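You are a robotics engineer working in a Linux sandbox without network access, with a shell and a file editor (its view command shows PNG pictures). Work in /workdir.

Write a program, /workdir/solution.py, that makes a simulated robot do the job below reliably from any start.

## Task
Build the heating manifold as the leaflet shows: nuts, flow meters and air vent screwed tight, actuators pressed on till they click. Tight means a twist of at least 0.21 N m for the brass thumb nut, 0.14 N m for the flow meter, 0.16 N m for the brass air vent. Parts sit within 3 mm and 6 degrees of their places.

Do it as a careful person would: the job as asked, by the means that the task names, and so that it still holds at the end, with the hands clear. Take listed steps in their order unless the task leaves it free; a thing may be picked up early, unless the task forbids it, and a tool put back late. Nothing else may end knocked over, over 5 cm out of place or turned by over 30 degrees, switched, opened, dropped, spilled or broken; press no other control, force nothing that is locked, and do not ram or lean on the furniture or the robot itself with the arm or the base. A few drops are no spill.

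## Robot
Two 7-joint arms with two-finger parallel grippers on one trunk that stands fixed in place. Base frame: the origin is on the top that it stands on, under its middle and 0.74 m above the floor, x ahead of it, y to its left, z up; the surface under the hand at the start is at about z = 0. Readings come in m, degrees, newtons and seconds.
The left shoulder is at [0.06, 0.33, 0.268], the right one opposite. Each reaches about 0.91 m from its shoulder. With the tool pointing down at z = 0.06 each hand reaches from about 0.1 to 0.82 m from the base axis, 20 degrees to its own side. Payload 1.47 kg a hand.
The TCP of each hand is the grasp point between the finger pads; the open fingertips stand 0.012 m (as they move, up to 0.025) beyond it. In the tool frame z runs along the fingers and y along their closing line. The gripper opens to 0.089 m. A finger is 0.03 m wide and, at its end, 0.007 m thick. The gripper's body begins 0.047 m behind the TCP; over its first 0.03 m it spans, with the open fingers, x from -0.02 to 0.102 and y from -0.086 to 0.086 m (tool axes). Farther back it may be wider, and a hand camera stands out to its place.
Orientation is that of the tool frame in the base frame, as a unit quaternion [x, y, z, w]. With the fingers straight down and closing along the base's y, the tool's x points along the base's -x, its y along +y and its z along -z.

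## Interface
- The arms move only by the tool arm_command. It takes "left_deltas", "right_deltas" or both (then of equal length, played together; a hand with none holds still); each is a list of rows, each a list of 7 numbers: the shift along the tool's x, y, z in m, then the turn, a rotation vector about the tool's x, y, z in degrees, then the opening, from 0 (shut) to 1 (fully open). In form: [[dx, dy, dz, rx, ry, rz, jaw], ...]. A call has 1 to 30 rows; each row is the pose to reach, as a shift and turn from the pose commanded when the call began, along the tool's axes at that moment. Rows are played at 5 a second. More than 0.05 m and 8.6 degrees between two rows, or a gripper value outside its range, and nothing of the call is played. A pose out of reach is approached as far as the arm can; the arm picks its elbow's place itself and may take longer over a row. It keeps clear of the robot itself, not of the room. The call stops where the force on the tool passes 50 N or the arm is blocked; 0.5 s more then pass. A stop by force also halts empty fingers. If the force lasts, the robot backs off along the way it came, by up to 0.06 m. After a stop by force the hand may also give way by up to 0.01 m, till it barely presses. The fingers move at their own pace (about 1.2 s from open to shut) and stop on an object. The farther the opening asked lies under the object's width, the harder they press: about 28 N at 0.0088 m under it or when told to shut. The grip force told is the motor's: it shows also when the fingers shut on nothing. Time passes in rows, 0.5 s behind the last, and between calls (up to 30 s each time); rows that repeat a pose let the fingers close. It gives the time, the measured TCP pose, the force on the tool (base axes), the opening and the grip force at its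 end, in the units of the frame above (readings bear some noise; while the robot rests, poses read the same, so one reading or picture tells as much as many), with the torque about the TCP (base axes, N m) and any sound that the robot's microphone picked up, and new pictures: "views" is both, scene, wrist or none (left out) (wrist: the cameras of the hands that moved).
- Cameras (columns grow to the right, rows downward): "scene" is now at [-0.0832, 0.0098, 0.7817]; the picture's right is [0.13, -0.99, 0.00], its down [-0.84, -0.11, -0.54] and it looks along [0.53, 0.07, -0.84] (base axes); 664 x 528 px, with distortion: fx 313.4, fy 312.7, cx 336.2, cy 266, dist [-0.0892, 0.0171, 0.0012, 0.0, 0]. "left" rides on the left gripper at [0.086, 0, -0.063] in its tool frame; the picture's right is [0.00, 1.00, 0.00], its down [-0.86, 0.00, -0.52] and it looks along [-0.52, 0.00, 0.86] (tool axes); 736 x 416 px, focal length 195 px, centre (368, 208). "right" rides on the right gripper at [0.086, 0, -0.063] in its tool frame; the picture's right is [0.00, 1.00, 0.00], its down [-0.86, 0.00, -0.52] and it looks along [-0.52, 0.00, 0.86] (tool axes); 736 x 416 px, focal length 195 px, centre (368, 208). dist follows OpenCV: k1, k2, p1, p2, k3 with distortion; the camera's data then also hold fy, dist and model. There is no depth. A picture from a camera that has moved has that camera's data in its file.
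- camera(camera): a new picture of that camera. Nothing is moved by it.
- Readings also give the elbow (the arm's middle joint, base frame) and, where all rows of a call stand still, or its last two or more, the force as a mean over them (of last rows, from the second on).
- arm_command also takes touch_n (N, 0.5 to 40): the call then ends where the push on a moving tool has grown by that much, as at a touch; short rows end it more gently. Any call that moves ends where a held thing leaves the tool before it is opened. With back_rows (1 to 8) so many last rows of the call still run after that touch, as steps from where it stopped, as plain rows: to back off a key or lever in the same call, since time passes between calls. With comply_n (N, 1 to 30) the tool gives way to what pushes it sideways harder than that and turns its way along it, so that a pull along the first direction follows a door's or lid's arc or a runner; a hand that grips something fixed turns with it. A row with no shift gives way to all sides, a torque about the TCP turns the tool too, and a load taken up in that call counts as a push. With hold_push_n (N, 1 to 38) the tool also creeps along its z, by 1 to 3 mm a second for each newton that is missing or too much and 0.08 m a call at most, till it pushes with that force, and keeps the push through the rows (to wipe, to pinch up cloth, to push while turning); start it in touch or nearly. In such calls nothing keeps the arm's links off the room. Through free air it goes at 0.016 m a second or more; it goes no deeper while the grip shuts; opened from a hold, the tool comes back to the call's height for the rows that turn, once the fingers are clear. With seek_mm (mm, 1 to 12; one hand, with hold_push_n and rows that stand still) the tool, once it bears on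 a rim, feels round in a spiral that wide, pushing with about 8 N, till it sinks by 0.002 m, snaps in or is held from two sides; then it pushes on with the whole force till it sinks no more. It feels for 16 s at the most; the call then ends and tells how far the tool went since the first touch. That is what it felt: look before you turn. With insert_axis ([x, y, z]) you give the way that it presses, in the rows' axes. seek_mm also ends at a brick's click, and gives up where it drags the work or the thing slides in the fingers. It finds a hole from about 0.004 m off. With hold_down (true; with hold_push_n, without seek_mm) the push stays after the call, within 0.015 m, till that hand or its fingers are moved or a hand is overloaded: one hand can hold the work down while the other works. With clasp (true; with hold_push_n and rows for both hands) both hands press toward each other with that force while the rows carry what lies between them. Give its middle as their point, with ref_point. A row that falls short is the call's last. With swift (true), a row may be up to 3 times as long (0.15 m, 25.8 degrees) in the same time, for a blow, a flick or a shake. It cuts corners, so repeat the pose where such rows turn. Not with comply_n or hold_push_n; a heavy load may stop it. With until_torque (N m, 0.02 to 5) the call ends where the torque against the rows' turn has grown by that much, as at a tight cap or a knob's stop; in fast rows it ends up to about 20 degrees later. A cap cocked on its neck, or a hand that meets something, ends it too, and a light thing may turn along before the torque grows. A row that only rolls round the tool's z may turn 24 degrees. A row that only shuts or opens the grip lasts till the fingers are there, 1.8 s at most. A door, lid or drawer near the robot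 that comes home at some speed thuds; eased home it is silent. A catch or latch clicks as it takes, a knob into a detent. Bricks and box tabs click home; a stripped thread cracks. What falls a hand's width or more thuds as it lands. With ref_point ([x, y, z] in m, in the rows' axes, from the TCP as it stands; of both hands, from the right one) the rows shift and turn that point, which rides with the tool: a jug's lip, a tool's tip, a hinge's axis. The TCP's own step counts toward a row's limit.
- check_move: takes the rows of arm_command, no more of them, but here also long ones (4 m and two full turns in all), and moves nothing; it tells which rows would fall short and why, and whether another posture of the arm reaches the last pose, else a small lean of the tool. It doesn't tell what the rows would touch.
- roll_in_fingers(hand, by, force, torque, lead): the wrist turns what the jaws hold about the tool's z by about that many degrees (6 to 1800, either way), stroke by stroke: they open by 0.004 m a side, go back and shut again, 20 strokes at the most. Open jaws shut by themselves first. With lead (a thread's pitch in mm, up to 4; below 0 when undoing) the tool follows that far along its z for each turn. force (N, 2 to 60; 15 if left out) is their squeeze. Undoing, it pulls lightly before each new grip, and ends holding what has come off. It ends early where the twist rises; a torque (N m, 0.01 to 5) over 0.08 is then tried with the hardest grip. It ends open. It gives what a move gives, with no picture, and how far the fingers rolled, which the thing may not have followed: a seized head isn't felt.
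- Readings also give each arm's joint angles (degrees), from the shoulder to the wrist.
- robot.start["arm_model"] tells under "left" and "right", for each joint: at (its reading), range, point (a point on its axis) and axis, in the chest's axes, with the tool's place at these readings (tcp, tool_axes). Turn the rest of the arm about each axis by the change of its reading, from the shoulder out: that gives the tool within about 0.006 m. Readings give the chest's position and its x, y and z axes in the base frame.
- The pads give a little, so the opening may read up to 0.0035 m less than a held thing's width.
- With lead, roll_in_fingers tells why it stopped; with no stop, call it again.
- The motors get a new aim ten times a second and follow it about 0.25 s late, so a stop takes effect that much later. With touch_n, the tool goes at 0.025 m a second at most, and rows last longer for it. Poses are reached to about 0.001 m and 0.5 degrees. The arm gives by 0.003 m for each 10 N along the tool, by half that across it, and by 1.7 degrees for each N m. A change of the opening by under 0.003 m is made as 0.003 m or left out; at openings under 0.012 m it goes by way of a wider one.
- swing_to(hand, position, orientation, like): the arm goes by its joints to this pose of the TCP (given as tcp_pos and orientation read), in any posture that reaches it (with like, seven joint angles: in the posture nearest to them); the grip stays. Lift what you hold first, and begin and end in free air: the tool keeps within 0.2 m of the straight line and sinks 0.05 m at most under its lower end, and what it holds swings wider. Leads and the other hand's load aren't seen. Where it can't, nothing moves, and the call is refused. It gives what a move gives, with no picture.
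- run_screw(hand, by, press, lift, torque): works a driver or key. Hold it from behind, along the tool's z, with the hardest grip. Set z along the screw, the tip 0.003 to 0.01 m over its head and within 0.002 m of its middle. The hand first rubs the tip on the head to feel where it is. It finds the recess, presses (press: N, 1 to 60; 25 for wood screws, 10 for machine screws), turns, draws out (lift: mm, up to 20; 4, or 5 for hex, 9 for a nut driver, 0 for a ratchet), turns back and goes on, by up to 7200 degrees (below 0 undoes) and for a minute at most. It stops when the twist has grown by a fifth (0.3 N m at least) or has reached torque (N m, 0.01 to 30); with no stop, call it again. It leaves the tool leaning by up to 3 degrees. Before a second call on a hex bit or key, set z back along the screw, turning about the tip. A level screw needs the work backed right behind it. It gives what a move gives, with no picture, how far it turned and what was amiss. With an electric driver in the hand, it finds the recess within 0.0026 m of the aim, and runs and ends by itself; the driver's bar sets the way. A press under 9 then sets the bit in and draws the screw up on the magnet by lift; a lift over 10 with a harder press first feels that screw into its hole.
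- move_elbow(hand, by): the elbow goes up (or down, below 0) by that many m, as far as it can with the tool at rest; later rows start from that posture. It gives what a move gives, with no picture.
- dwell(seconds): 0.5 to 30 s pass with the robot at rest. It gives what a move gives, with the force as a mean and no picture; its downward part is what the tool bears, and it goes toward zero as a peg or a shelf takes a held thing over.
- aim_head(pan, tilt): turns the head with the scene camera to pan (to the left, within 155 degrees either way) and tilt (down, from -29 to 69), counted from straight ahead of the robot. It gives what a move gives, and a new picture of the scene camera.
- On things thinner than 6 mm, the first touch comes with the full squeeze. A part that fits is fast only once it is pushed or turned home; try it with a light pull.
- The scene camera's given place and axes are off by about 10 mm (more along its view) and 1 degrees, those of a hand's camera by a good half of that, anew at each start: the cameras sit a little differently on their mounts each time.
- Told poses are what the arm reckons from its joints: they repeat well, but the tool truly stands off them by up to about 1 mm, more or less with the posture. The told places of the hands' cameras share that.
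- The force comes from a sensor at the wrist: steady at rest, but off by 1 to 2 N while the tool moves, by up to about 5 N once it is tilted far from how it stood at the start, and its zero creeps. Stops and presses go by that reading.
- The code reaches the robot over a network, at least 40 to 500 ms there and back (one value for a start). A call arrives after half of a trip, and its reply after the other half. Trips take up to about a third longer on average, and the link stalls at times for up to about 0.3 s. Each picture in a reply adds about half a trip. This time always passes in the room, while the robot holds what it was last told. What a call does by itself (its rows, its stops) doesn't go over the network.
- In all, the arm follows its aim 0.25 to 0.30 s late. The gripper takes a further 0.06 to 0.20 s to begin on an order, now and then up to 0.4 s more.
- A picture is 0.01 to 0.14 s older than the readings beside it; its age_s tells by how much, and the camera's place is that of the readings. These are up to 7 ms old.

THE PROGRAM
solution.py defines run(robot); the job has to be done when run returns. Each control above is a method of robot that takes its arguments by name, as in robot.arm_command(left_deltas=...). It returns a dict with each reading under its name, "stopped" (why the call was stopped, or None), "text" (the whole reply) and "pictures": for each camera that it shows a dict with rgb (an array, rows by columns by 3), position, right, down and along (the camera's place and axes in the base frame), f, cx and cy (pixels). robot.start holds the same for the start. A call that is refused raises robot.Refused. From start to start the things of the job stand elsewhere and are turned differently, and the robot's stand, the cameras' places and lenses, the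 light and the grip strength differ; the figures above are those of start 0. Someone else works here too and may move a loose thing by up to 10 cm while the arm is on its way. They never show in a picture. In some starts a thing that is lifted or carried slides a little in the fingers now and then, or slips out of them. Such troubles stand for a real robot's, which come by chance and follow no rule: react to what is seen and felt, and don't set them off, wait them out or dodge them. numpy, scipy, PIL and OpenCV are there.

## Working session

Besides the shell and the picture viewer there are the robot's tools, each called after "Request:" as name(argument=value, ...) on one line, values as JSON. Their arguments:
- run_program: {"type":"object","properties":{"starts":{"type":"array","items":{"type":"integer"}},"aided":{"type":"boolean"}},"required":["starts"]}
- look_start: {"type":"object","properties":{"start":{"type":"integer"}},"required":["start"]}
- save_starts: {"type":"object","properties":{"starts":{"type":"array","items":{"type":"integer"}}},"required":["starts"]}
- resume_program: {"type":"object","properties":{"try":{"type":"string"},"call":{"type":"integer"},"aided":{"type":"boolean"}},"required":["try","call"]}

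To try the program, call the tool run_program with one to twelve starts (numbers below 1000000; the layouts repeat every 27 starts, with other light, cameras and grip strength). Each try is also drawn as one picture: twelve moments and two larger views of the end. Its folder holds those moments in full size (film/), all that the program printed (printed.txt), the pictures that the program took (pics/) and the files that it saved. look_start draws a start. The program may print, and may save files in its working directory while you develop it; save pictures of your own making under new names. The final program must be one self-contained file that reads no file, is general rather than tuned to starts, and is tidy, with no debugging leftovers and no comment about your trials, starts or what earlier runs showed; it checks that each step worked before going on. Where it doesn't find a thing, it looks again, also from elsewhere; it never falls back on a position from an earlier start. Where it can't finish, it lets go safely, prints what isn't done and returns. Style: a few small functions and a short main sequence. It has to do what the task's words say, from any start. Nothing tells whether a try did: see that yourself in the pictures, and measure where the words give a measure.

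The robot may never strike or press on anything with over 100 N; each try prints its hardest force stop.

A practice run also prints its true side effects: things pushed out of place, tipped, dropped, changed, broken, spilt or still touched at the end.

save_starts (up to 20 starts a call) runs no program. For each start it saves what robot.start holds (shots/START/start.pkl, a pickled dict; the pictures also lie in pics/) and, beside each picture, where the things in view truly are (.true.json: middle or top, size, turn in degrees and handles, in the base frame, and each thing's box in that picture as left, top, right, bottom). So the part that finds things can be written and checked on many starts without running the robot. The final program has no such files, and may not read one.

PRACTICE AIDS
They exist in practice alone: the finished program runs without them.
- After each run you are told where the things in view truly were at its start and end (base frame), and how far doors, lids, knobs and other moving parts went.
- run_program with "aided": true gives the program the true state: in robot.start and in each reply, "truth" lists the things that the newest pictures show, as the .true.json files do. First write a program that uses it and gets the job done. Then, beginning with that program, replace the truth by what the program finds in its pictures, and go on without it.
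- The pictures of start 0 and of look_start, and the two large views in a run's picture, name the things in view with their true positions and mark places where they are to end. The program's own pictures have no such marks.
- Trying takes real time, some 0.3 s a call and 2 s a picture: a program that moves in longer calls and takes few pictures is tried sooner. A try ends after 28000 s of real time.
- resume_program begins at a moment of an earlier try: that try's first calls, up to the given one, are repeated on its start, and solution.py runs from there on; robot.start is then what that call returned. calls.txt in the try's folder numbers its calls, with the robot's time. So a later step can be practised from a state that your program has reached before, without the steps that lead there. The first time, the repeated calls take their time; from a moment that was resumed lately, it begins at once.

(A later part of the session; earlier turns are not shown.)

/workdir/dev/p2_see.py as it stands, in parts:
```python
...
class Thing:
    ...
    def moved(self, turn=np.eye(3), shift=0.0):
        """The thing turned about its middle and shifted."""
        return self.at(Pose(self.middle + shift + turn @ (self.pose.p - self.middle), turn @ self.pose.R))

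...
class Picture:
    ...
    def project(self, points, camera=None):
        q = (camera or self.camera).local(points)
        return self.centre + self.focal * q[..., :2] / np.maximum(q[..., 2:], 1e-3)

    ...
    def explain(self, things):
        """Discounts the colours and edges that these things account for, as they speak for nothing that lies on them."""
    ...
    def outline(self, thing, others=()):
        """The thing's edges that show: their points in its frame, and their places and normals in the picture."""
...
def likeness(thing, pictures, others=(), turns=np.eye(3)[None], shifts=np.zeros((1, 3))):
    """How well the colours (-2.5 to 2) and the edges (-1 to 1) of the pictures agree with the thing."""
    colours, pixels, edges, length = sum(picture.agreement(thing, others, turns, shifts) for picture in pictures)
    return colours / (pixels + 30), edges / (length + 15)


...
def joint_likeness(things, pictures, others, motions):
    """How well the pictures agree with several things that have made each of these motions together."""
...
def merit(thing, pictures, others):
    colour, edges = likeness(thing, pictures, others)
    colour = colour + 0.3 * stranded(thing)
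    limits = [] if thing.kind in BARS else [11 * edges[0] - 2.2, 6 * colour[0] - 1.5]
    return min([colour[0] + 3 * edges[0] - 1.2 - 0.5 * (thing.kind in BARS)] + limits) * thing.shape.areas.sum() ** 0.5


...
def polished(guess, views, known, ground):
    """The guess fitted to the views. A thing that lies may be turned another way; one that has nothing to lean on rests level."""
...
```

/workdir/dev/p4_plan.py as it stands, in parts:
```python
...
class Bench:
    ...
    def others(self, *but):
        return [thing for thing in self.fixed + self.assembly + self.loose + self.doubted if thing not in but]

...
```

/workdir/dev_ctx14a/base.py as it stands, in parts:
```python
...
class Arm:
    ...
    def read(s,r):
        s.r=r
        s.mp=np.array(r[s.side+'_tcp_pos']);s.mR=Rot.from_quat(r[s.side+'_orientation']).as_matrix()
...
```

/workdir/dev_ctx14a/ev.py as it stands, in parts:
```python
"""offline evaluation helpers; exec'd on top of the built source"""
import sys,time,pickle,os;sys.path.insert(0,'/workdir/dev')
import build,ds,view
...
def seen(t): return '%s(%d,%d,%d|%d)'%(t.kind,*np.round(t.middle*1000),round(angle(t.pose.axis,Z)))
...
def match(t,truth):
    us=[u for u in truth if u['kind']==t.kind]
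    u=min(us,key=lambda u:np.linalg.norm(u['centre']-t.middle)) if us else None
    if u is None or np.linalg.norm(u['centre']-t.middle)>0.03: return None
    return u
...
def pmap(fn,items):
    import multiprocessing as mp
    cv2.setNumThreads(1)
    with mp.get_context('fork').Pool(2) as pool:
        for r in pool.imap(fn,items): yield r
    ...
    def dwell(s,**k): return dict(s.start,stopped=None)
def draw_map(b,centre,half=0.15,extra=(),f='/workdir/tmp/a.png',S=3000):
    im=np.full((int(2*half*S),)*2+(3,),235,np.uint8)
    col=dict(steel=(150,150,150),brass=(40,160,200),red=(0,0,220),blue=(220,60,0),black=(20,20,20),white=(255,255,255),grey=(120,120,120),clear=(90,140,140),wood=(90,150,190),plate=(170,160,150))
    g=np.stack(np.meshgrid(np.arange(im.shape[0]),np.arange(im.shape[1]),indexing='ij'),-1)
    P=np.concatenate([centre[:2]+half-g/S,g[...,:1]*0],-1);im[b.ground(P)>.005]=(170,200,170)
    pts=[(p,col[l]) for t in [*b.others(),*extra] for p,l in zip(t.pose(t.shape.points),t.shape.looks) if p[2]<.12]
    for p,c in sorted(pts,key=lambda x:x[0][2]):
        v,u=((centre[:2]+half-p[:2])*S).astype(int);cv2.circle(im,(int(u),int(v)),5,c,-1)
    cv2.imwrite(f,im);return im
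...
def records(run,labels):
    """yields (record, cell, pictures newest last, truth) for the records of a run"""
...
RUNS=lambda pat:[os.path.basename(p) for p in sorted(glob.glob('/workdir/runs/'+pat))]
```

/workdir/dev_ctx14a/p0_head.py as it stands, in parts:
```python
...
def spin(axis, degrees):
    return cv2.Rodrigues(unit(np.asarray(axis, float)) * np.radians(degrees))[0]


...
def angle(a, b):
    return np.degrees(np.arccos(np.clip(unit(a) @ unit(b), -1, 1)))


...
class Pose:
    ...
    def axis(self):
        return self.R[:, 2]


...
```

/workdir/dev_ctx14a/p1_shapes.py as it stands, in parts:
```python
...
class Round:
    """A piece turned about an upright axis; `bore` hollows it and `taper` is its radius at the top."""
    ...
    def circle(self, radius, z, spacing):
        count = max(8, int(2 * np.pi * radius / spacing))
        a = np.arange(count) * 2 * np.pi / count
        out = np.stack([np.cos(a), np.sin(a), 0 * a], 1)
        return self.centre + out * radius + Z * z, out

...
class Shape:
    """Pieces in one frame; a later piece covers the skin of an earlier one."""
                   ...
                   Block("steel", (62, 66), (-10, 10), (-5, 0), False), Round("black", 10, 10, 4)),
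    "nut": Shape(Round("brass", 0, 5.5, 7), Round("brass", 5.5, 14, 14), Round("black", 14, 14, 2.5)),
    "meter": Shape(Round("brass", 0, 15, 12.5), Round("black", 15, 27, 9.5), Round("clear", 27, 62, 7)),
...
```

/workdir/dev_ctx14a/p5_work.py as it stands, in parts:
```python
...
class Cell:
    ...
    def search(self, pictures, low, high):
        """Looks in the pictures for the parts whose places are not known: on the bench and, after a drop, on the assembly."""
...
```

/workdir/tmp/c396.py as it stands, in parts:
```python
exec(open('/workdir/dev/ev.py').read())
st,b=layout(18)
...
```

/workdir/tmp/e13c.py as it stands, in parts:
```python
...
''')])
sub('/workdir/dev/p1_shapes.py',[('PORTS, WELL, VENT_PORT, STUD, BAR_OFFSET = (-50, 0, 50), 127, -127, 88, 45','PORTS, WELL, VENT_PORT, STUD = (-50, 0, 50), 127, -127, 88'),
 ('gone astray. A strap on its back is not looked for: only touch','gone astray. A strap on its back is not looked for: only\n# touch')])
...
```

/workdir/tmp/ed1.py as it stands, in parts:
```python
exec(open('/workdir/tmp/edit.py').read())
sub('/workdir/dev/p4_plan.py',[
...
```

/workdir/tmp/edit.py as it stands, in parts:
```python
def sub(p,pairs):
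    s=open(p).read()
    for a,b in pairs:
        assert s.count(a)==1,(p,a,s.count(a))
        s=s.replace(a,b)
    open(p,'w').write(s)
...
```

```bash
cd /workdir
python3 - <<'E'
import glob,re,collections
n=0;C=collections.Counter()
for f in sorted(glob.glob('/workdir/runs/0[123]*/notes.txt')):
    L=open(f).read().split('\n')
    if any('INJECT' in l and 'bar' not in l or 'INJECT' in l and '034' not in f for l in L): continue
    n+=1
    for k,l in enumerate(L):
        m=re.search(r'TROUBLE the (.*) slipped',l)
        if m:
            kind=m.group(1);C[kind]+=1
            nxt=next((x for x in L[k+1:k+8] if 'take '+kind in x or 'cannot be' in x),'')
            prev=L[k-1]
            print(f.split('/')[3],kind,'| prev',prev[:60],'|',l.split(']')[0],'| next',nxt[:75])
print(n,C)
E
```

```text
023_start135 actuator | prev [607 1774s] hold actuator(462,-174,101|90) [1.68,0.32] 41.6 | [608 1776s | next [621 1798s] take actuator(571,-212,30|90) right tilt 24 cost 130 fits 0 spa
023_start140 part | prev [349 1399s] hold meter(332,-272,85|97){-0.3,-0.1,-0.5|0} [0. | [357 1419s | next 
023_start140 collar | prev [474 1773s] hold collar(215,-287,78|24){-0.3,-0.5,1.1|0} [1. | [475 1778s | next [487 1796s] take collar(315,-270,16|0){-0.3,0.7,0.4|0} right tilt 0 cost 0 
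023_start147 nut | prev [136 329s] take nut(548,-335,16|0){-0.3,0.2,0.0|0} right til | [141 340s | next [153 357s] take nut(548,-335,16|0){-0.2,-0.1,-0.1|0} right tilt 0 cost 0 fi
023_start148 actuator | prev [507 1717s] take actuator(543,-432,30|90){0.3,0.4,0.2|0} rig | [512 1729s | next [524 1750s] take actuator(476,-266,30|90){-0.5,0.6,0.2|0} right tilt 0 cost
023_start153 strap | prev [166 372s] TROUBLE there is no room for the left hand | [171 388s | next 
023_start156 strap | prev [96 230s] take strap(268,-84,17|0){-0.4,-1.4,0.3|0} right ti | [101 239s | next [113 254s] take strap(279,-83,17|0){-0.1,-1.0,0.4|0} right tilt 0 cost 11 f
024_start149 strap | prev [158 349s] hold strap(168,146,79|5){2.9,-0.5,-0.4|-1} 1.91 0 | [160 352s | next [177 385s] take strap(181,131,17|180){0.5,-0.1,0.5|0} right tilt 0 cost 97 
024_start149 nut | prev [229 488s] take nut(442,-191,16|0){-0.3,-0.1,-0.0|0} right t | [234 500s | next [247 519s] take nut(437,-189,16|0){-0.5,-0.9,0.1|0} right tilt 0 cost 0 fit
024_start149 actuator | prev [611 1916s] take actuator(519,-366,30|90){-0.4,-0.2,0.0|0} r | [617 1931s | next [630 1955s] take actuator(374,-349,30|90){0.5,0.2,0.4|0} right tilt 15 cost
024_start149 actuator | prev [687 2080s] take actuator(380,-413,30|90) right tilt 0 cost  | [692 2091s | next [704 2107s] take actuator(375,-383,30|90) right tilt 0 cost 95 fits 0 spare
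024_start151 red bar | prev [67 187s] hold red bar(318,486,116|0){-0.1,-0.1,-0.3|1} 1.67 | [69 189s | next 
024_start151 meter | prev [460 1302s] take meter(146,-117,12|84){2.0,0.2,2.7|1} left t | [465 1313s | next [477 1328s] take meter(141,-116,13|85){2.3,0.8,2.4|1} left tilt 0 cost 115 
025_start162 nut | prev [207 490s] hold nut(209,-200,83|0){-0.2,1.9,0.6|0} 1.55 0.62 | [210 495s | next [230 536s] take nut(195,88,7|13){-0.1,1.4,1.6|3} left tilt 0 cost 84 fits 0
025_start165 blue bar | prev [83 235s] take blue bar(260,221,29|83){-0.6,0.9,0.7|-1} left | [89 252s | next [110 289s] take blue bar(250,176,38|89){-0.3,0.8,1.1|1} left tilt 3 cost 73
025_start167 blue bar | prev [61 188s] take blue bar(410,295,52|0){-2.1,0.3,-1.2|0} left  | [66 201s | next [78 220s] take blue bar(411,293,52|0){-1.9,0.4,-1.3|0} left tilt 0 cost 0 f
025_start167 meter | prev [301 995s] take meter(287,-390,16|106){-0.2,0.1,-0.1|2} righ | [306 1007s | next [318 1031s] take meter(293,-364,19|97){0.4,-0.1,-0.4|1} right tilt 0 cost 9
025_start167 meter | prev [418 1410s] take meter(351,-282,20|92){-1.5,0.5,-0.5|5} righ | [422 1432s | next [437 1458s] take meter(351,-281,21|97){-1.1,-0.2,-0.5|0} right tilt 19 cost
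025_start167 meter | prev [422 1432s] TROUBLE the meter slipped | [425 1436s | next [437 1458s] take meter(351,-281,21|97){-1.1,-0.2,-0.5|0} right tilt 19 cost
025_start179 nut | prev [184 435s] take nut(318,-187,16|0){0.6,-0.3,0.0|0} right til | [190 451s | next [209 490s] take nut(320,-186,16|0){-1.3,0.0,0.0|0} right tilt 0 cost 1 fits
025_start179 actuator | prev [733 2177s] take actuator(233,13,30|90){0.3,-0.2,0.3|0} left | [738 2194s | next [755 2232s] take actuator(428,-376,29|90){0.0,-1.3,0.9|0} right tilt 0 cost
025_start187 vent | prev [547 1703s] hold vent(478,-336,92|90){1.9,-0.6,-0.2|0} 1.53  | [548 1705s | next [560 1719s] take vent(457,-349,29|101){2.9,0.7,2.0|19} right tilt 0 cost 12
027_start192 blue bar | prev [84 249s] take blue bar(259,221,29|83){-0.5,0.9,0.9|-1} left | [90 264s | next [103 296s] take blue bar(254,181,38|89){1.2,0.9,1.4|1} left tilt 3 cost 73 
027_start192 blue bar | prev [109 308s] hold blue bar(255,181,105|89){1.1,1.1,1.7|1} 1.73 | [110 310s | next [123 341s] take blue bar(267,247,38|53){0.7,1.9,2.5|-4} left tilt 38 cost 1
027_start192 blue bar | prev [123 341s] take blue bar(267,247,38|53){0.7,1.9,2.5|-4} left | [129 356s | next 
027_start194 nut | prev [270 822s] take nut(243,53,16|0){1.6,0.0,0.0|0} left tilt 0  | [275 834s | next [287 854s] take nut(243,54,16|0){0.6,0.2,-0.0|0} left tilt 0 cost 0 fits 1 
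027_start194 meter | prev [369 1305s] take meter(218,-363,18|103){-2.0,-2.1,1.3|-4} ri | [374 1318s | next [390 1358s] take meter(216,-368,18|102){1.4,-1.5,0.2|-2} left tilt 15 cost 
027_start195 meter | prev [289 1050s] take meter(308,-350,20|97){-0.4,0.2,0.4|0} right | [294 1061s | next [306 1077s] take meter(321,-344,20|97){-0.0,-0.2,0.4|0} right tilt 0 cost 1
027_start195 meter | prev [312 1088s] hold meter(321,-344,88|97){-0.7,0.1,0.1|0} 1.06  | [313 1091s | next [325 1114s] take meter(244,-380,20|97){1.3,0.7,0.5|0} right tilt 15 cost 12
027_start195 actuator | prev [671 2051s] take actuator(395,-389,30|90){-0.0,0.0,0.4|0} ri | [676 2063s | next [688 2079s] take actuator(395,-380,30|90){0.1,-9.3,0.5|0} right tilt 0 cost
027_start201 meter | prev [543 1580s] hold meter(202,-289,81|108){-0.9,-0.9,2.4|0} 1.2 | [544 1582s | next [565 1630s] take meter(428,-300,20|97){0.5,-0.2,0.4|0} right tilt 15 cost 1
027_start206 blue bar | prev [66 190s] hold blue bar(408,246,119|0){0.1,-1.1,0.2|0} 1.64  | [68 194s | next [85 240s] take blue bar(319,59,49|42){-1.1,-0.8,-0.7|92} left tilt 42 cost 
027_start206 strap | prev [188 435s] hold strap(195,143,78|6){0.5,-1.2,2.1|-2} 1.92 0. | [190 438s | next [202 452s] take strap(199,145,11|6){0.1,-0.7,0.8|-2} left tilt 6 cost 28 fi
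027_start206 meter | prev [416 1335s] take meter(348,-250,19|97){-0.1,0.6,0.5|0} right | [421 1346s | next [433 1361s] take meter(382,-243,20|97){-1.4,0.5,0.4|0} right tilt 0 cost 11
027_start207 strap | prev [347 818s] take strap(191,-20,12|3){2.3,1.5,1.0|0} right til | [353 830s | next [365 846s] take strap(191,-11,12|3){1.6,1.5,1.0|0} right tilt 3 cost 28 fit
027_start215 red bar | prev [90 266s] hold red bar(387,401,116|6){-0.4,-0.2,-0.6|-1} 1.4 | [93 274s | next [105 320s] take red bar(403,-1,67|55){0.2,0.1,-0.3|-3} left tilt 27 cost 12
027_start215 red bar | prev [157 447s] take red bar(190,-49,47|0){0.4,-1.0,0.5|0} right  | [162 461s | next [174 486s] take red bar(190,-49,47|0){0.2,-1.1,0.5|0} right tilt 0 cost 0 f
027_start215 strap | prev [209 560s] take strap(142,30,12|5){0.2,1.5,-0.1|-1} left til | [214 572s | next [230 601s] take strap(140,29,11|5){0.6,1.0,0.8|-1} left tilt 5 cost 18 fits
028_start221 strap | prev [177 442s] hold strap(273,-95,84|0){-0.2,-0.8,-0.4|0} 1.81 0 | [179 447s | next [194 478s] take strap(385,88,97|85){-3.1,-1.6,-7.6|48} left tilt 6 cost 98 
028_start228 strap | prev [135 367s] take strap(233,97,16|0){0.6,0.9,-2.5|5} left tilt | [140 379s | next [152 397s] take strap(236,95,16|0){0.2,0.6,-2.4|5} left tilt 0 cost 0 fits 
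028_start228 vent | prev [603 1971s] take vent(91,-197,15|90){0.1,1.0,1.0|0} right ti | [608 1987s | next [622 2019s] take vent(92,-203,15|90){-0.1,-0.4,1.0|0} right tilt 28 cost 22
028_start231 actuator | prev [584 1865s] take actuator(372,-397,24|70){-0.2,-0.3,0.8|1} r | [589 1877s | next [601 1896s] take actuator(288,-407,20|90){0.0,0.9,1.2|1} right tilt 12 cost
028_start231 actuator | prev [712 2133s] hold actuator(540,-214,96|90) 1.45 0.347 51.3 | [713 2138s | next [726 2159s] take actuator(618,-220,30|90) right tilt 10 cost 171 fits 0 spa
031_start344 red bar | prev [69 217s] hold red bar(391,507,116|0){-1.5,-0.8,-1.3|1} [1.5 | [72 225s | next [94 300s] take red bar(403,99,61|0){-0.0,1.0,-0.2|0} left tilt 0 cost 0 fit
034_start506 nut | prev [239 507s] take nut(400,290,16|0){-0.2,-0.2,-0.0|0} left til | [244 518s | next [269 575s] take nut(431,264,13|11){0.7,1.1,2.8|169} left tilt 3 cost 104 fi
034_start508 nut | prev [237 515s] hold nut(284,-158,84|0){-0.3,0.4,0.3|0} [1.59,0.2 | [239 519s | next [264 582s] TROUBLE the nut cannot be got at
126 Counter({'meter': 9, 'actuator': 8, 'strap': 8, 'nut': 7, 'blue bar': 6, 'red bar': 4, 'vent': 2, 'part': 1, 'collar': 1})
```

```bash
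cd /workdir; export OMP_NUM_THREADS=1 OPENBLAS_NUM_THREADS=1; cat > tmp/nutflip.py <<'E'
exec(open('/workdir/dev/ev.py').read())
def job(run):
    out=[]
    try:
      for r,c,t,pics,truth in records(run,('look',)):
        if t.kind!='nut': continue
        b=c.bench;old=min((o for o in b.loose if o.kind=='nut'),key=lambda o:np.linalg.norm(o.middle-t.middle));others=b.others(old)
        u=match(t,truth)
        if u is None or 25<u['tilt']<155: continue
        for p in pics: p.explain(b.assembly)
        res=[]
        for flip in (0,1):
            g=old.moved(spin(X,180)) if flip!=(old.pose.axis[2]<0) else old
            n=polished(g,pics,others,b.ground);res.append((n,merit(n,pics,others),np.ravel(likeness(n,pics,others))))
        out.append('%s %d truth %d | '%(run,r['n'],u['tilt'])+' | '.join('%s %.3f %s'%(seen(n),m,l.round(2)) for n,m,l in res)+('  WRONG' if (res[1][1]>res[0][1])!=(u['tilt']>90) else ''))
    except Exception as e: out.append(run+' '+repr(e))
    return out
for o in pmap(job,RUNS('034*')+RUNS('031*')+RUNS('032*')):
    for l in o: print(l,flush=True)
E
time python3 tmp/nutflip.py; python3 - <<'E'
import sys;sys.path.insert(0,'/workdir/dev')
exec(open('/workdir/dev/ev.py').read())
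ims=[]
for r,c,t,pics,truth in records('034_start506',('look','hold','confirm')):
    if t.kind=='nut' and len(ims)<12:
        for p in pics:
            u,v=np.rint(p.project(t.middle)).astype(int);im=np.pad(p.rgb,((60,60),(60,60),(0,0)))[v:v+120,u:u+120,::-1]
            im=cv2.resize(im,None,fx=2.6,fy=2.6,interpolation=cv2.INTER_CUBIC);cv2.putText(im,'%s %d'%(r['label'],r['n']),(4,16),0,.6,(0,255,255),2);ims.append(im)
ims=ims[:12];cv2.imwrite('/workdir/tmp/a.png',np.vstack([np.hstack(ims[:6]),np.hstack(ims[6:12])]))
E
```

```text
034_start423 237 truth 0 | nut(172,35,16|0) 0.110 [1.5  0.68] | nut(172,35,21|178) 0.079 [1.53 0.45]
034_start423 283 truth 0 | nut(197,41,16|0) 0.122 [1.79 0.67] | nut(196,40,16|180) 0.066 [1.68 0.33]
034_start450 285 truth 0 | nut(174,35,16|0) 0.107 [1.62 0.62] | nut(174,35,21|179) 0.077 [1.58 0.42]
034_start450 337 truth 0 | nut(195,40,16|0) 0.124 [1.89 0.65] | nut(195,40,21|178) 0.089 [1.73 0.46]
034_start477 244 truth 0 | nut(172,35,16|0) 0.115 [1.83 0.6 ] | nut(172,35,19|163) 0.065 [1.82 0.33]
034_start477 294 truth 0 | nut(195,40,16|0) 0.125 [1.89 0.66] | nut(196,40,19|177) 0.093 [1.87 0.44]
034_start500 287 truth 0 | nut(443,-190,16|0) 0.126 [1.87 0.67] | nut(443,-190,16|180) 0.080 [1.82 0.36]
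034_start500 317 truth 0 | nut(207,244,16|0) 0.123 [1.8  0.67] | nut(207,244,16|180) 0.085 [1.85 0.39]
034_start501 213 truth 0 | nut(333,-308,16|0) 0.129 [1.81 0.71] | nut(333,-309,21|164) 0.094 [1.78 0.48]
034_start501 243 truth 0 | nut(220,293,16|0) 0.110 [1.6  0.65] | nut(217,296,16|180) 0.090 [1.77 0.45]
034_start502 248 truth 0 | nut(272,291,16|0) 0.122 [1.68 0.71] | nut(272,292,21|164) 0.082 [1.66 0.43]
034_start502 284 truth 0 | nut(231,-258,16|0) 0.120 [1.74 0.67] | nut(231,-258,21|179) 0.091 [1.73 0.47]
034_start503 250 truth 0 | nut(319,-188,16|0) 0.119 [1.73 0.67] | nut(318,-188,16|180) 0.072 [1.75 0.34]
034_start503 282 truth 0 | nut(281,357,16|0) 0.115 [1.83 0.6 ] | nut(279,357,16|180) 0.083 [1.93 0.36]
034_start505 234 truth 0 | nut(404,318,16|0) 0.124 [1.77 0.69] | nut(406,319,16|180) 0.082 [1.82 0.38]
034_start505 274 truth 0 | nut(221,-111,16|0) 0.108 [1.7 0.6] | nut(221,-111,20|177) 0.079 [1.7 0.4]
034_start506 239 truth 0 | nut(400,290,16|0) 0.116 [1.79 0.63] | nut(401,290,21|171) 0.100 [1.86 0.49]
034_start506 269 truth 180 | nut(431,264,13|11) 0.099 [1.64 0.55] | nut(432,265,20|180) 0.081 [1.58 0.45]  WRONG
034_start506 286 truth 180 | nut(194,42,16|0) 0.096 [1.47 0.59] | nut(194,41,16|180) 0.089 [1.69 0.47]  WRONG
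034_start507 233 truth 0 | nut(344,379,16|0) 0.110 [1.65 0.63] | nut(343,379,20|170) 0.084 [1.74 0.42]
034_start507 265 truth 16 | nut(194,-299,7|13) 0.094 [1.47 0.57] | nut(191,-298,9|166) 0.065 [1.48 0.37]
034_start507 281 truth 0 | nut(246,-101,16|0) 0.106 [1.54 0.64] | nut(247,-101,16|180) 0.067 [1.6  0.34]
034_start508 231 truth 0 | nut(284,-158,16|0) 0.129 [1.83 0.71] | nut(285,-158,16|180) 0.085 [1.83 0.39]
034_start508 442 truth 0 | nut(286,194,16|0) 0.126 [1.92 0.65] | nut(288,195,16|180) 0.079 [1.82 0.36]
034_start509 255 truth 0 | nut(336,-154,16|0) 0.130 [1.76 0.74] | nut(336,-154,16|180) 0.080 [1.72 0.39]
034_start509 287 truth 0 | nut(341,448,16|0) 0.113 [1.59 0.67] | nut(339,449,16|180) 0.070 [1.66 0.35]
031_start336 217 truth 0 | nut(549,-335,16|0) 0.133 [1.9  0.71] | nut(549,-335,16|180) 0.080 [1.73 0.39]
031_start336 251 truth 0 | nut(218,208,16|0) 0.117 [1.76 0.65] | nut(218,208,20|154) 0.086 [1.85 0.39]
031_start337 216 truth 0 | nut(260,149,16|0) 0.120 [1.75 0.67] | nut(258,150,16|180) 0.070 [1.75 0.33]
031_start337 251 truth 0 | nut(228,-465,16|0) 0.121 [1.84 0.65] | nut(228,-465,20|155) 0.092 [1.89 0.42]
031_start338 219 truth 0 | nut(442,-191,16|0) 0.138 [1.9  0.75] | nut(442,-191,21|177) 0.104 [1.89 0.51]
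031_start338 249 truth 0 | nut(207,242,16|0) 0.096 [1.12 0.71] | nut(202,244,16|180) 0.061 [1.3 0.4]
031_start339 181 truth 0 | nut(332,-308,16|0) 0.111 [1.77 0.6 ] | nut(333,-309,22|168) 0.095 [1.75 0.49]
031_start339 215 truth 0 | nut(218,293,16|0) 0.100 [1.58 0.58] | nut(213,292,16|180) 0.079 [1.72 0.39]
031_start340 195 truth 0 | nut(271,291,16|0) 0.128 [1.82 0.7 ] | nut(271,291,22|175) 0.099 [1.83 0.5 ]
031_start340 231 truth 0 | nut(230,-259,16|0) 0.116 [1.67 0.67] | nut(230,-259,21|176) 0.093 [1.7 0.5]
031_start341 193 truth 0 | nut(318,-187,16|0) 0.115 [1.65 0.66] | nut(319,-187,16|180) 0.079 [1.75 0.38]
031_start341 225 truth 0 | nut(281,356,16|0) 0.108 [1.6  0.64] | nut(278,356,16|180) 0.074 [1.71 0.36]
031_start342 359 truth 0 | nut(172,36,16|0) 0.126 [1.84 0.68] | nut(171,35,20|167) 0.083 [1.76 0.4 ]
031_start342 418 truth 0 | nut(196,41,16|0) 0.128 [1.88 0.68] | nut(197,41,16|180) 0.071 [1.67 0.35]
031_start343 200 truth 0 | nut(222,-110,16|0) 0.117 [1.89 0.6 ] | nut(222,-110,21|172) 0.092 [1.9  0.42]
031_start343 239 truth 0 | nut(406,320,16|0) 0.131 [1.91 0.69] | nut(406,320,21|178) 0.099 [1.89 0.47]
031_start344 224 truth 0 | nut(400,290,16|0) 0.125 [1.81 0.69] | nut(401,289,16|180) 0.074 [1.74 0.35]
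031_start344 257 truth 0 | nut(227,-170,16|0) 0.121 [1.67 0.7 ] | nut(227,-169,16|180) 0.066 [1.54 0.36]
031_start345 200 truth 0 | nut(343,378,16|0) 0.108 [1.67 0.61] | nut(342,378,20|165) 0.086 [1.71 0.44]
031_start345 234 truth 16 | nut(194,-299,8|15) 0.075 [1.14 0.56] | nut(191,-299,10|162) 0.049 [1.26 0.33]
031_start345 249 truth 0 | nut(243,-102,16|0) 0.112 [1.7  0.63] | nut(243,-102,16|180) 0.073 [1.73 0.34]
031_start346 198 truth 0 | nut(284,-158,16|0) 0.131 [1.89 0.7 ] | nut(283,-158,21|161) 0.092 [1.82 0.44]
031_start346 231 truth 0 | nut(287,194,16|0) 0.120 [1.83 0.64] | nut(287,194,16|180) 0.078 [1.79 0.36]
031_start347 241 truth 0 | nut(337,-153,16|0) 0.136 [1.93 0.72] | nut(336,-153,20|170) 0.099 [1.89 0.47]
031_start347 274 truth 0 | nut(340,448,16|0) 0.116 [1.82 0.62] | nut(339,447,18|158) 0.097 [1.9  0.46]
032_start348 231 truth 0 | nut(177,208,16|0) 0.133 [1.9  0.71] | nut(176,207,16|180) 0.077 [1.76 0.36]
032_start348 271 truth 0 | nut(357,88,98|0) 0.096 [1.61 0.55] | nut(358,87,103|180) 0.075 [1.66 0.38]
032_start348 328 truth 0 | nut(195,-183,16|0) 0.128 [1.76 0.72] | nut(195,-183,21|176) 0.090 [1.72 0.47]
032_start349 222 truth 0 | nut(369,-429,16|0) 0.113 [1.78 0.61] | nut(369,-429,20|172) 0.081 [1.73 0.4 ]
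032_start349 257 truth 0 | nut(358,87,98|0) 0.097 [1.74 0.51] | nut(359,88,102|157) 0.069 [1.57 0.36]
032_start349 306 truth 0 | nut(189,294,16|0) 0.098 [1.58 0.57] | nut(185,295,16|180) 0.061 [1.64 0.32]
032_start350 225 truth 0 | nut(397,-281,16|0) 0.122 [1.91 0.63] | nut(398,-281,20|175) 0.096 [1.89 0.45]
032_start350 488 truth 0 | nut(194,59,16|0) 0.130 [1.78 0.73] | nut(195,59,16|180) 0.081 [1.73 0.4 ]
032_start352 220 truth 0 | nut(389,-214,16|0) 0.122 [1.89 0.63] | nut(390,-215,16|180) 0.075 [1.76 0.35]
032_start352 255 truth 0 | nut(405,5,23|0) 0.093 [1.41 0.59] | nut(403,5,29|155) 0.054 [1.46 0.31]
032_start352 285 truth 0 | nut(285,95,16|0) 0.113 [1.69 0.64] | nut(286,95,16|180) 0.080 [1.69 0.4 ]
032_start354 249 truth 0 | nut(229,-302,16|0) 0.113 [1.54 0.69] | nut(225,-302,16|180) 0.084 [1.7  0.43]
032_start354 492 truth 0 | nut(233,351,16|0) 0.109 [1.52 0.67] | nut(232,351,21|177) 0.082 [1.49 0.49]
032_start356 217 truth 0 | nut(212,-106,16|0) 0.125 [1.92 0.65] | nut(212,-106,22|174) 0.091 [1.9  0.42]
032_start356 264 truth 0 | nut(245,52,16|0) 0.124 [1.86 0.66] | nut(246,52,16|180) 0.075 [1.78 0.35]
032_start356 298 truth 0 | nut(409,-38,101|0) 0.093 [1.72 0.48] | nut(408,-38,105|180) 0.068 [1.64 0.33]
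032_start359 196 truth 0 | nut(435,-150,16|0) 0.125 [1.71 0.72] | nut(434,-150,16|180) 0.082 [1.78 0.39]
032_start359 229 truth 15 | nut(195,267,8|14) 0.057 [0.94 0.49] | nut(193,268,11|159) 0.048 [1.15 0.36]
032_start359 244 truth 0 | nut(243,52,16|0) 0.128 [1.81 0.7 ] | nut(243,52,16|180) 0.075 [1.76 0.34]
032_start361 197 truth 0 | nut(226,-129,16|0) 0.132 [1.9 0.7] | nut(227,-129,20|165) 0.093 [1.9  0.43]
032_start361 238 truth 17 | nut(196,298,8|15) 0.103 [1.7  0.56] | nut(194,299,12|162) 0.077 [1.73 0.37]
032_start361 256 truth 0 | nut(242,186,16|0) 0.131 [1.87 0.71] | nut(242,186,21|175) 0.099 [1.86 0.48]
032_start364 193 truth 0 | nut(259,149,16|0) 0.111 [1.73 0.61] | nut(260,149,20|161) 0.087 [1.77 0.43]
032_start364 228 truth 0 | nut(226,-466,16|0) 0.104 [1.65 0.58] | nut(226,-466,21|173) 0.084 [1.72 0.42]
032_start367 178 truth 0 | nut(272,291,16|0) 0.130 [1.81 0.72] | nut(272,291,16|180) 0.069 [1.81 0.33]
032_start367 213 truth 0 | nut(230,-259,16|0) 0.114 [1.6  0.68] | nut(230,-260,19|147) 0.076 [1.68 0.38]
032_start367 261 truth 0 | nut(189,121,16|0) 0.134 [1.93 0.71] | nut(191,121,21|162) 0.095 [1.9  0.44]
032_start370 379 truth 0 | nut(407,318,16|0) 0.129 [1.92 0.68] | nut(408,318,22|173) 0.096 [1.91 0.45]
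032_start370 412 truth 0 | nut(408,86,100|0) 0.103 [1.74 0.55] | nut(409,87,104|180) 0.076 [1.63 0.39]
032_start370 441 truth 25 | nut(410,87,105|43) 0.079 [1.68 0.4 ] | nut(410,90,103|104) 0.011 [1.74 0.22]
032_start370 459 truth 0 | nut(221,-111,16|0) 0.119 [1.7  0.68] | nut(222,-111,21|169) 0.080 [1.69 0.41]
032_start370 496 truth 0 | nut(406,241,16|0) 0.134 [1.93 0.71] | nut(407,241,21|174) 0.096 [1.89 0.45]
032_start373 263 truth 0 | nut(284,-158,16|0) 0.129 [1.9  0.68] | nut(284,-159,21|174) 0.093 [1.87 0.44]
032_start373 300 truth 0 | nut(287,193,16|0) 0.131 [1.88 0.7 ] | nut(287,193,16|180) 0.080 [1.84 0.36]
real	0m36.927s
user	1m9.289s
sys	0m0.489s
```

View /workdir/tmp/a.png

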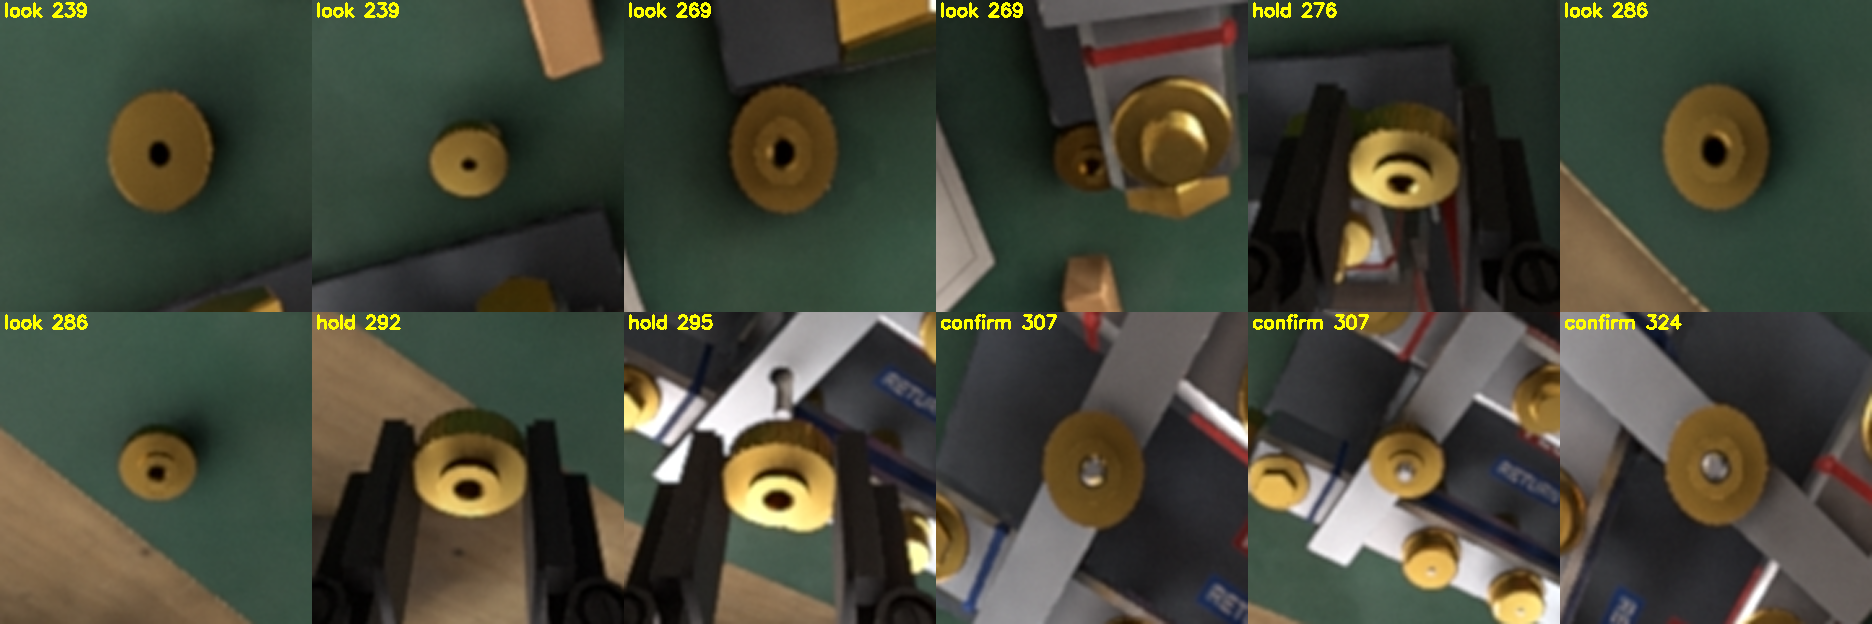

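```bash
cd /workdir; export OMP_NUM_THREADS=1 OPENBLAS_NUM_THREADS=1; python3 - <<'E'
exec(open('/workdir/tmp/edit.py').read())
sub('/workdir/dev/p1_shapes.py',[('Round("brass", 5.5, 14, 14), Round("black", 14, 14, 2.5)),','Round("brass", 5.5, 14, 14), Round("black", 14, 14, 2.5),\n                 Round("black", 0, 0.6, 2.8)),')])
E
python3 tmp/nutflip.py > tmp/o.txt; grep -c truth tmp/o.txt; grep "WRONG\|truth 180" tmp/o.txt; python3 - <<'E'
import re
d=[]
for l in open('/workdir/tmp/o.txt'):
    m=re.findall(r'\) (-?\d\.\d+)',l)
    if len(m)==2 and 'truth 180' not in l: d.append(round(float(m[0])-float(m[1]),3))
print(sorted(d)[:12])
E
cat > tmp/nuthold.py <<'E'
exec(open('/workdir/dev/ev.py').read())
def job(run):
    out=[]
    try:
      for r,c,t,pics,truth in records(run,('hold',)):
        if t.kind!='nut': continue
        u=match(t,truth);p=pics[0]
        if u is None: continue
        motions=[Pose(Z*-by*MM) for by in range(-2,10)]
        a=joint_likeness([t],[p],[],motions);b=joint_likeness([t.moved(spin(p.tool.R[:,1],180))],[p],[],motions)
        out.append((b.max()-a.max(),'%s %d truth %d belief %d | %.2f at %d | %.2f at %d'%(run,r['n'],u['tilt'],angle(t.pose.axis,Z),a.max(),a.argmax()-2,b.max(),b.argmax()-2)))
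    except Exception as e: out.append((9,run+' '+repr(e)))
    return out
R=sorted(sum(pmap(job,RUNS('034*')+RUNS('031*')+RUNS('032*')+RUNS('028*')),[]))
print(len(R),np.percentile([r[0] for r in R],[5,50,90]))
for d,l in R[-16:]: print('%.2f'%d,l)
E
python3 tmp/nuthold.py
```

```text
85
034_start506 269 truth 180 | nut(431,264,13|11) 0.098 [1.64 0.55] | nut(431,265,20|180) 0.075 [1.53 0.42]  WRONG
034_start506 286 truth 180 | nut(194,42,16|0) 0.096 [1.47 0.59] | nut(194,41,16|180) 0.088 [1.66 0.47]  WRONG
[0.019, 0.023, 0.024, 0.026, 0.027, 0.027, 0.028, 0.029, 0.03, 0.031, 0.031, 0.031]
203 [-1.32570951 -0.99397404 -0.63005349]
-0.56 032_start356 256 truth 44 belief 41 | 2.88 at -1 | 2.33 at 0
-0.55 028_start242 228 truth 44 belief 41 | 2.86 at -1 | 2.31 at 0
-0.51 031_start341 199 truth 0 belief 0 | 2.70 at 3 | 2.18 at -2
-0.51 034_start423 274 truth 38 belief 35 | 2.87 at -1 | 2.35 at -2
-0.49 034_start450 328 truth 38 belief 32 | 2.65 at 0 | 2.16 at -1
-0.48 028_start240 228 truth 46 belief 45 | 2.83 at -2 | 2.35 at -2
-0.48 034_start477 285 truth 37 belief 36 | 2.70 at -1 | 2.22 at -2
-0.48 032_start350 478 truth 43 belief 44 | 2.95 at -1 | 2.47 at -1
-0.41 034_start500 327 truth 0 belief 0 | 2.32 at 3 | 1.91 at -2
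-0.33 032_start367 223 truth 0 belief 0 | 1.57 at 1 | 1.23 at -1
-0.28 032_start367 251 truth 90 belief 92 | 2.52 at 0 | 2.25 at 3
-0.27 028_start234 246 truth 38 belief 36 | 2.62 at -1 | 2.35 at -2
-0.26 032_start370 447 truth 19 belief 42 | 2.42 at -1 | 2.16 at -2
-0.25 034_start506 295 truth 179 belief 0 | 2.27 at 1 | 2.02 at -2
-0.21 034_start506 292 truth 180 belief 0 | 2.24 at 4 | 2.03 at -1
0.03 034_start506 276 truth 180 belief 10 | 2.38 at 2 | 2.41 at -2
```

```bash
cd /workdir; export OMP_NUM_THREADS=1 OPENBLAS_NUM_THREADS=1; cat > tmp/nutov.py <<'E'
exec(open('/workdir/dev/ev.py').read())
ims=[]
for r,c,t,pics,truth in records('034_start506',('look','hold')):
    if t.kind=='nut' and r['n']>250:
        u=match(t,truth);f=Thing('nut',Pose(u['centre']+Z*0.007,spin(X,180)))
        f=fit(f,pics,[],(0.003,0.003,0.001,.01,.01,.01));print(r['n'],(f.middle-u['centre'])*1000,likeness(f,pics),u.get('size'))
        for p in pics[:1]:
            U,V=np.rint(p.project(f.middle)).astype(int);im=np.pad(p.rgb,((40,40),(40,40),(0,0)))[V:V+80,U:U+80,::-1]
            im=cv2.resize(im,None,fx=6,fy=6,interpolation=cv2.INTER_CUBIC)
            for uv in p.outline(f)[1]: cv2.circle(im,np.rint((uv-[U-40,V-40]+.5)*6).astype(int).tolist(),2,(255,0,255),-1)
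            ims.append(im)
cv2.imwrite('/workdir/tmp/a.png',np.hstack(ims[:4]))
E
python3 tmp/nutov.py
```

```text
269 [ 0.74055528 -0.26196587 -0.23943427] (array([1.53187268]), array([0.33155905])) [0.028, 0.028, 0.014]
276 [-0.12899462  0.08314623 -0.00029536] (array([1.66707249]), array([0.33484962])) [0.028, 0.028, 0.014]
286 [-0.39164147 -0.50071192  0.17567216] (array([1.65387338]), array([0.46212757])) [0.028, 0.028, 0.014]
292 [0.00952474 0.018216   0.18143302] (array([1.17611753]), array([0.40209836])) [0.028, 0.028, 0.014]
295 [0.49507362 0.35943979 0.07404682] (array([1.67178411]), array([0.31714822])) [0.028, 0.028, 0.014]
```

View /workdir/tmp/a.png

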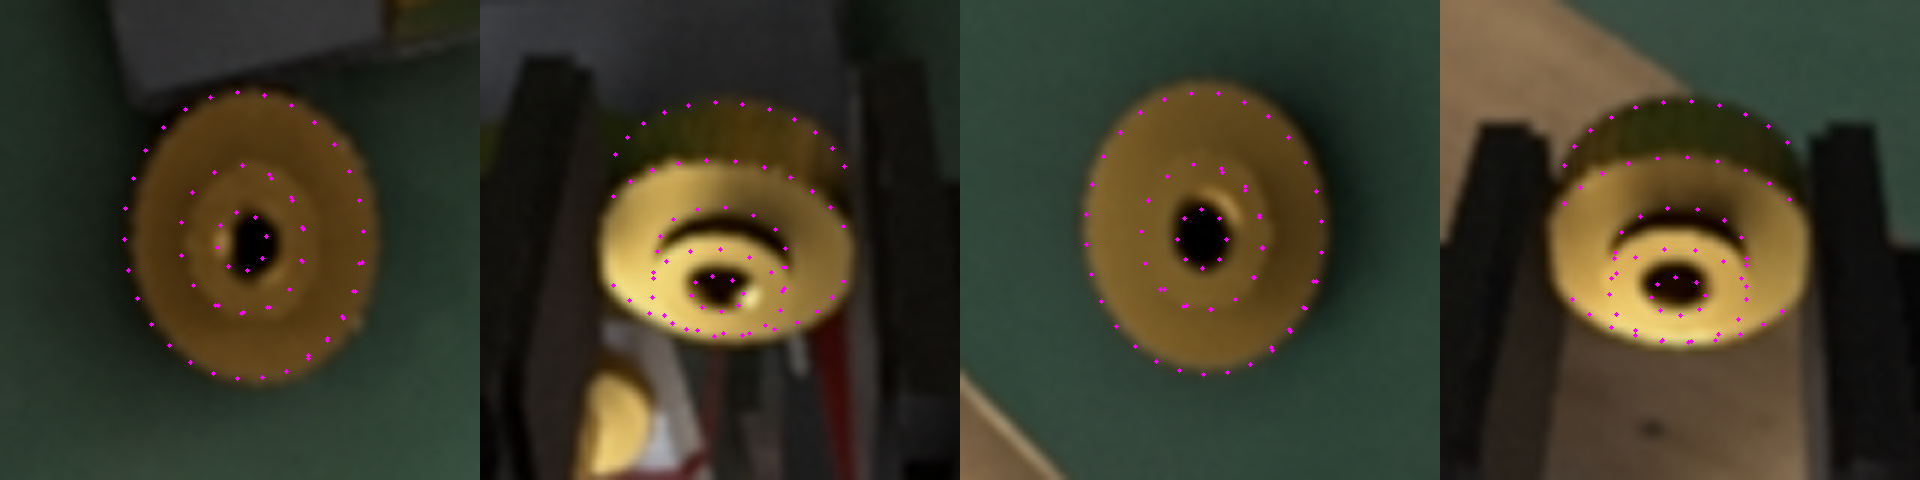

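```bash
cd /workdir; export OMP_NUM_THREADS=1 OPENBLAS_NUM_THREADS=1; python3 - <<'E'
import glob,re
H=[]
for f in sorted(glob.glob('/workdir/runs/0[23]*/notes.txt')):
    L=open(f).read().split('\n');kind=None;last=None
    for l in L:
        m=re.search(r'\] hold (\w+)',l)
        if m: kind=m.group(1)
        m=re.search(r'\] poke \S+ (\S+)',l)
        if m and kind=='nut': last=float(m.group(1))
        if 'inspect nut' in l and last is not None: H.append((last,f.split('/')[3]));last=None
H.sort();print(len(H),H[:10],H[-5:],H[len(H)//2])
E
cat > tmp/nutgeo.py <<'E'
exec(open('/workdir/dev/ev.py').read())
S=[]
for run in ['034_start506','034_start500','034_start501','034_start503','034_start509','031_start336','031_start338']:
    for r,c,t,pics,truth in records(run,('hold','look')):
        if t.kind!='nut': continue
        u=match(t,truth)
        if u and (u['tilt']<3 or u['tilt']>177): S.append((u['tilt']>90,r['label'],u['centre'],pics))
def job(a):
    rim,base,rad,top=a
    sh=Shape(Round("brass",0,base,rad),Round("brass",base,rim,rad,14) if rim>base else Round("brass",0,base,rad),Round("brass",rim,top,14),Round("black",top,top,2.5),Round("black",0,.6,3))
    out=collections.defaultdict(list)
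    for flip,label,c,pics in S:
        f=Thing('nut',Pose(c+Z*0.007,spin(X,180)) if flip else Pose(c-Z*0.007),sh)
        f=fit(f,pics,[],(0.002,0.002,0.0003,.01,.01,.01));out[flip,label].append(likeness(f,pics)[1][0])
    return a,{k:round(np.mean(v),3) for k,v in sorted(out.items())}
for r in pmap(job,[(5.5,5.5,7,14),(5.5,5.5,7.5,14),(5,5,7.5,14),(4.5,4.5,7.5,14),(4,4,7.5,14),(4,4,7,14),(4,4,8,14),(3.5,3.5,7.5,14),(3,3,7.5,14),(5,3,7.5,14),(4,3,7.5,14),(4.5,2.5,7.5,14),(4,4,7.5,13),(4,3,7.5,13)]): print(r)
E
python3 tmp/nutgeo.py
```

```text
180 [(0.205, '034_start506'), (3.1, '032_start349'), (3.44, '032_start348'), (3.9, '024_start155'), (3.92, '024_start157'), (3.96, '024_start143'), (3.99, '024_start151'), (4.09, '031_start343'), (4.26, '024_start146'), (4.29, '031_start337')] [(7.54, '023_start140'), (9.47, '028_start240'), (15.9, '025_start179'), (15.9, '025_start179'), (17.0, '027_start213')] (5.42, '027_start206')
((5.5, 5.5, 7, 14), {(False, 'hold'): np.float64(0.566), (False, 'look'): np.float64(0.676), (True, 'hold'): np.float64(0.322), (True, 'look'): np.float64(0.371)})
((5.5, 5.5, 7.5, 14), {(False, 'hold'): np.float64(0.568), (False, 'look'): np.float64(0.676), (True, 'hold'): np.float64(0.319), (True, 'look'): np.float64(0.384)})
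((5, 5, 7.5, 14), {(False, 'hold'): np.float64(0.59), (False, 'look'): np.float64(0.677), (True, 'hold'): np.float64(0.338), (True, 'look'): np.float64(0.387)})
((4.5, 4.5, 7.5, 14), {(False, 'hold'): np.float64(0.577), (False, 'look'): np.float64(0.673), (True, 'hold'): np.float64(0.348), (True, 'look'): np.float64(0.391)})
((4, 4, 7.5, 14), {(False, 'hold'): np.float64(0.557), (False, 'look'): np.float64(0.666), (True, 'hold'): np.float64(0.328), (True, 'look'): np.float64(0.388)})
((4, 4, 7, 14), {(False, 'hold'): np.float64(0.557), (False, 'look'): np.float64(0.666), (True, 'hold'): np.float64(0.337), (True, 'look'): np.float64(0.362)})
((4, 4, 8, 14), {(False, 'hold'): np.float64(0.556), (False, 'look'): np.float64(0.666), (True, 'hold'): np.float64(0.341), (True, 'look'): np.float64(0.369)})
((3.5, 3.5, 7.5, 14), {(False, 'hold'): np.float64(0.519), (False, 'look'): np.float64(0.658), (True, 'hold'): np.float64(0.378), (True, 'look'): np.float64(0.393)})
((3, 3, 7.5, 14), {(False, 'hold'): np.float64(0.484), (False, 'look'): np.float64(0.654), (True, 'hold'): np.float64(0.335), (True, 'look'): np.float64(0.385)})
((5, 3, 7.5, 14), {(False, 'hold'): np.float64(0.622), (False, 'look'): np.float64(0.671), (True, 'hold'): np.float64(0.403), (True, 'look'): np.float64(0.438)})
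((4, 3, 7.5, 14), {(False, 'hold'): np.float64(0.561), (False, 'look'): np.float64(0.658), (True, 'hold'): np.float64(0.45), (True, 'look'): np.float64(0.451)})
((4.5, 2.5, 7.5, 14), {(False, 'hold'): np.float64(0.598), (False, 'look'): np.float64(0.665), (True, 'hold'): np.float64(0.433), (True, 'look'): np.float64(0.444)})
((4, 4, 7.5, 13), {(False, 'hold'): np.float64(0.604), (False, 'look'): np.float64(0.672), (True, 'hold'): np.float64(0.356), (True, 'look'): np.float64(0.393)})
((4, 3, 7.5, 13), {(False, 'hold'): np.float64(0.621), (False, 'look'): np.float64(0.666), (True, 'hold'): np.float64(0.476), (True, 'look'): np.float64(0.453)})
```

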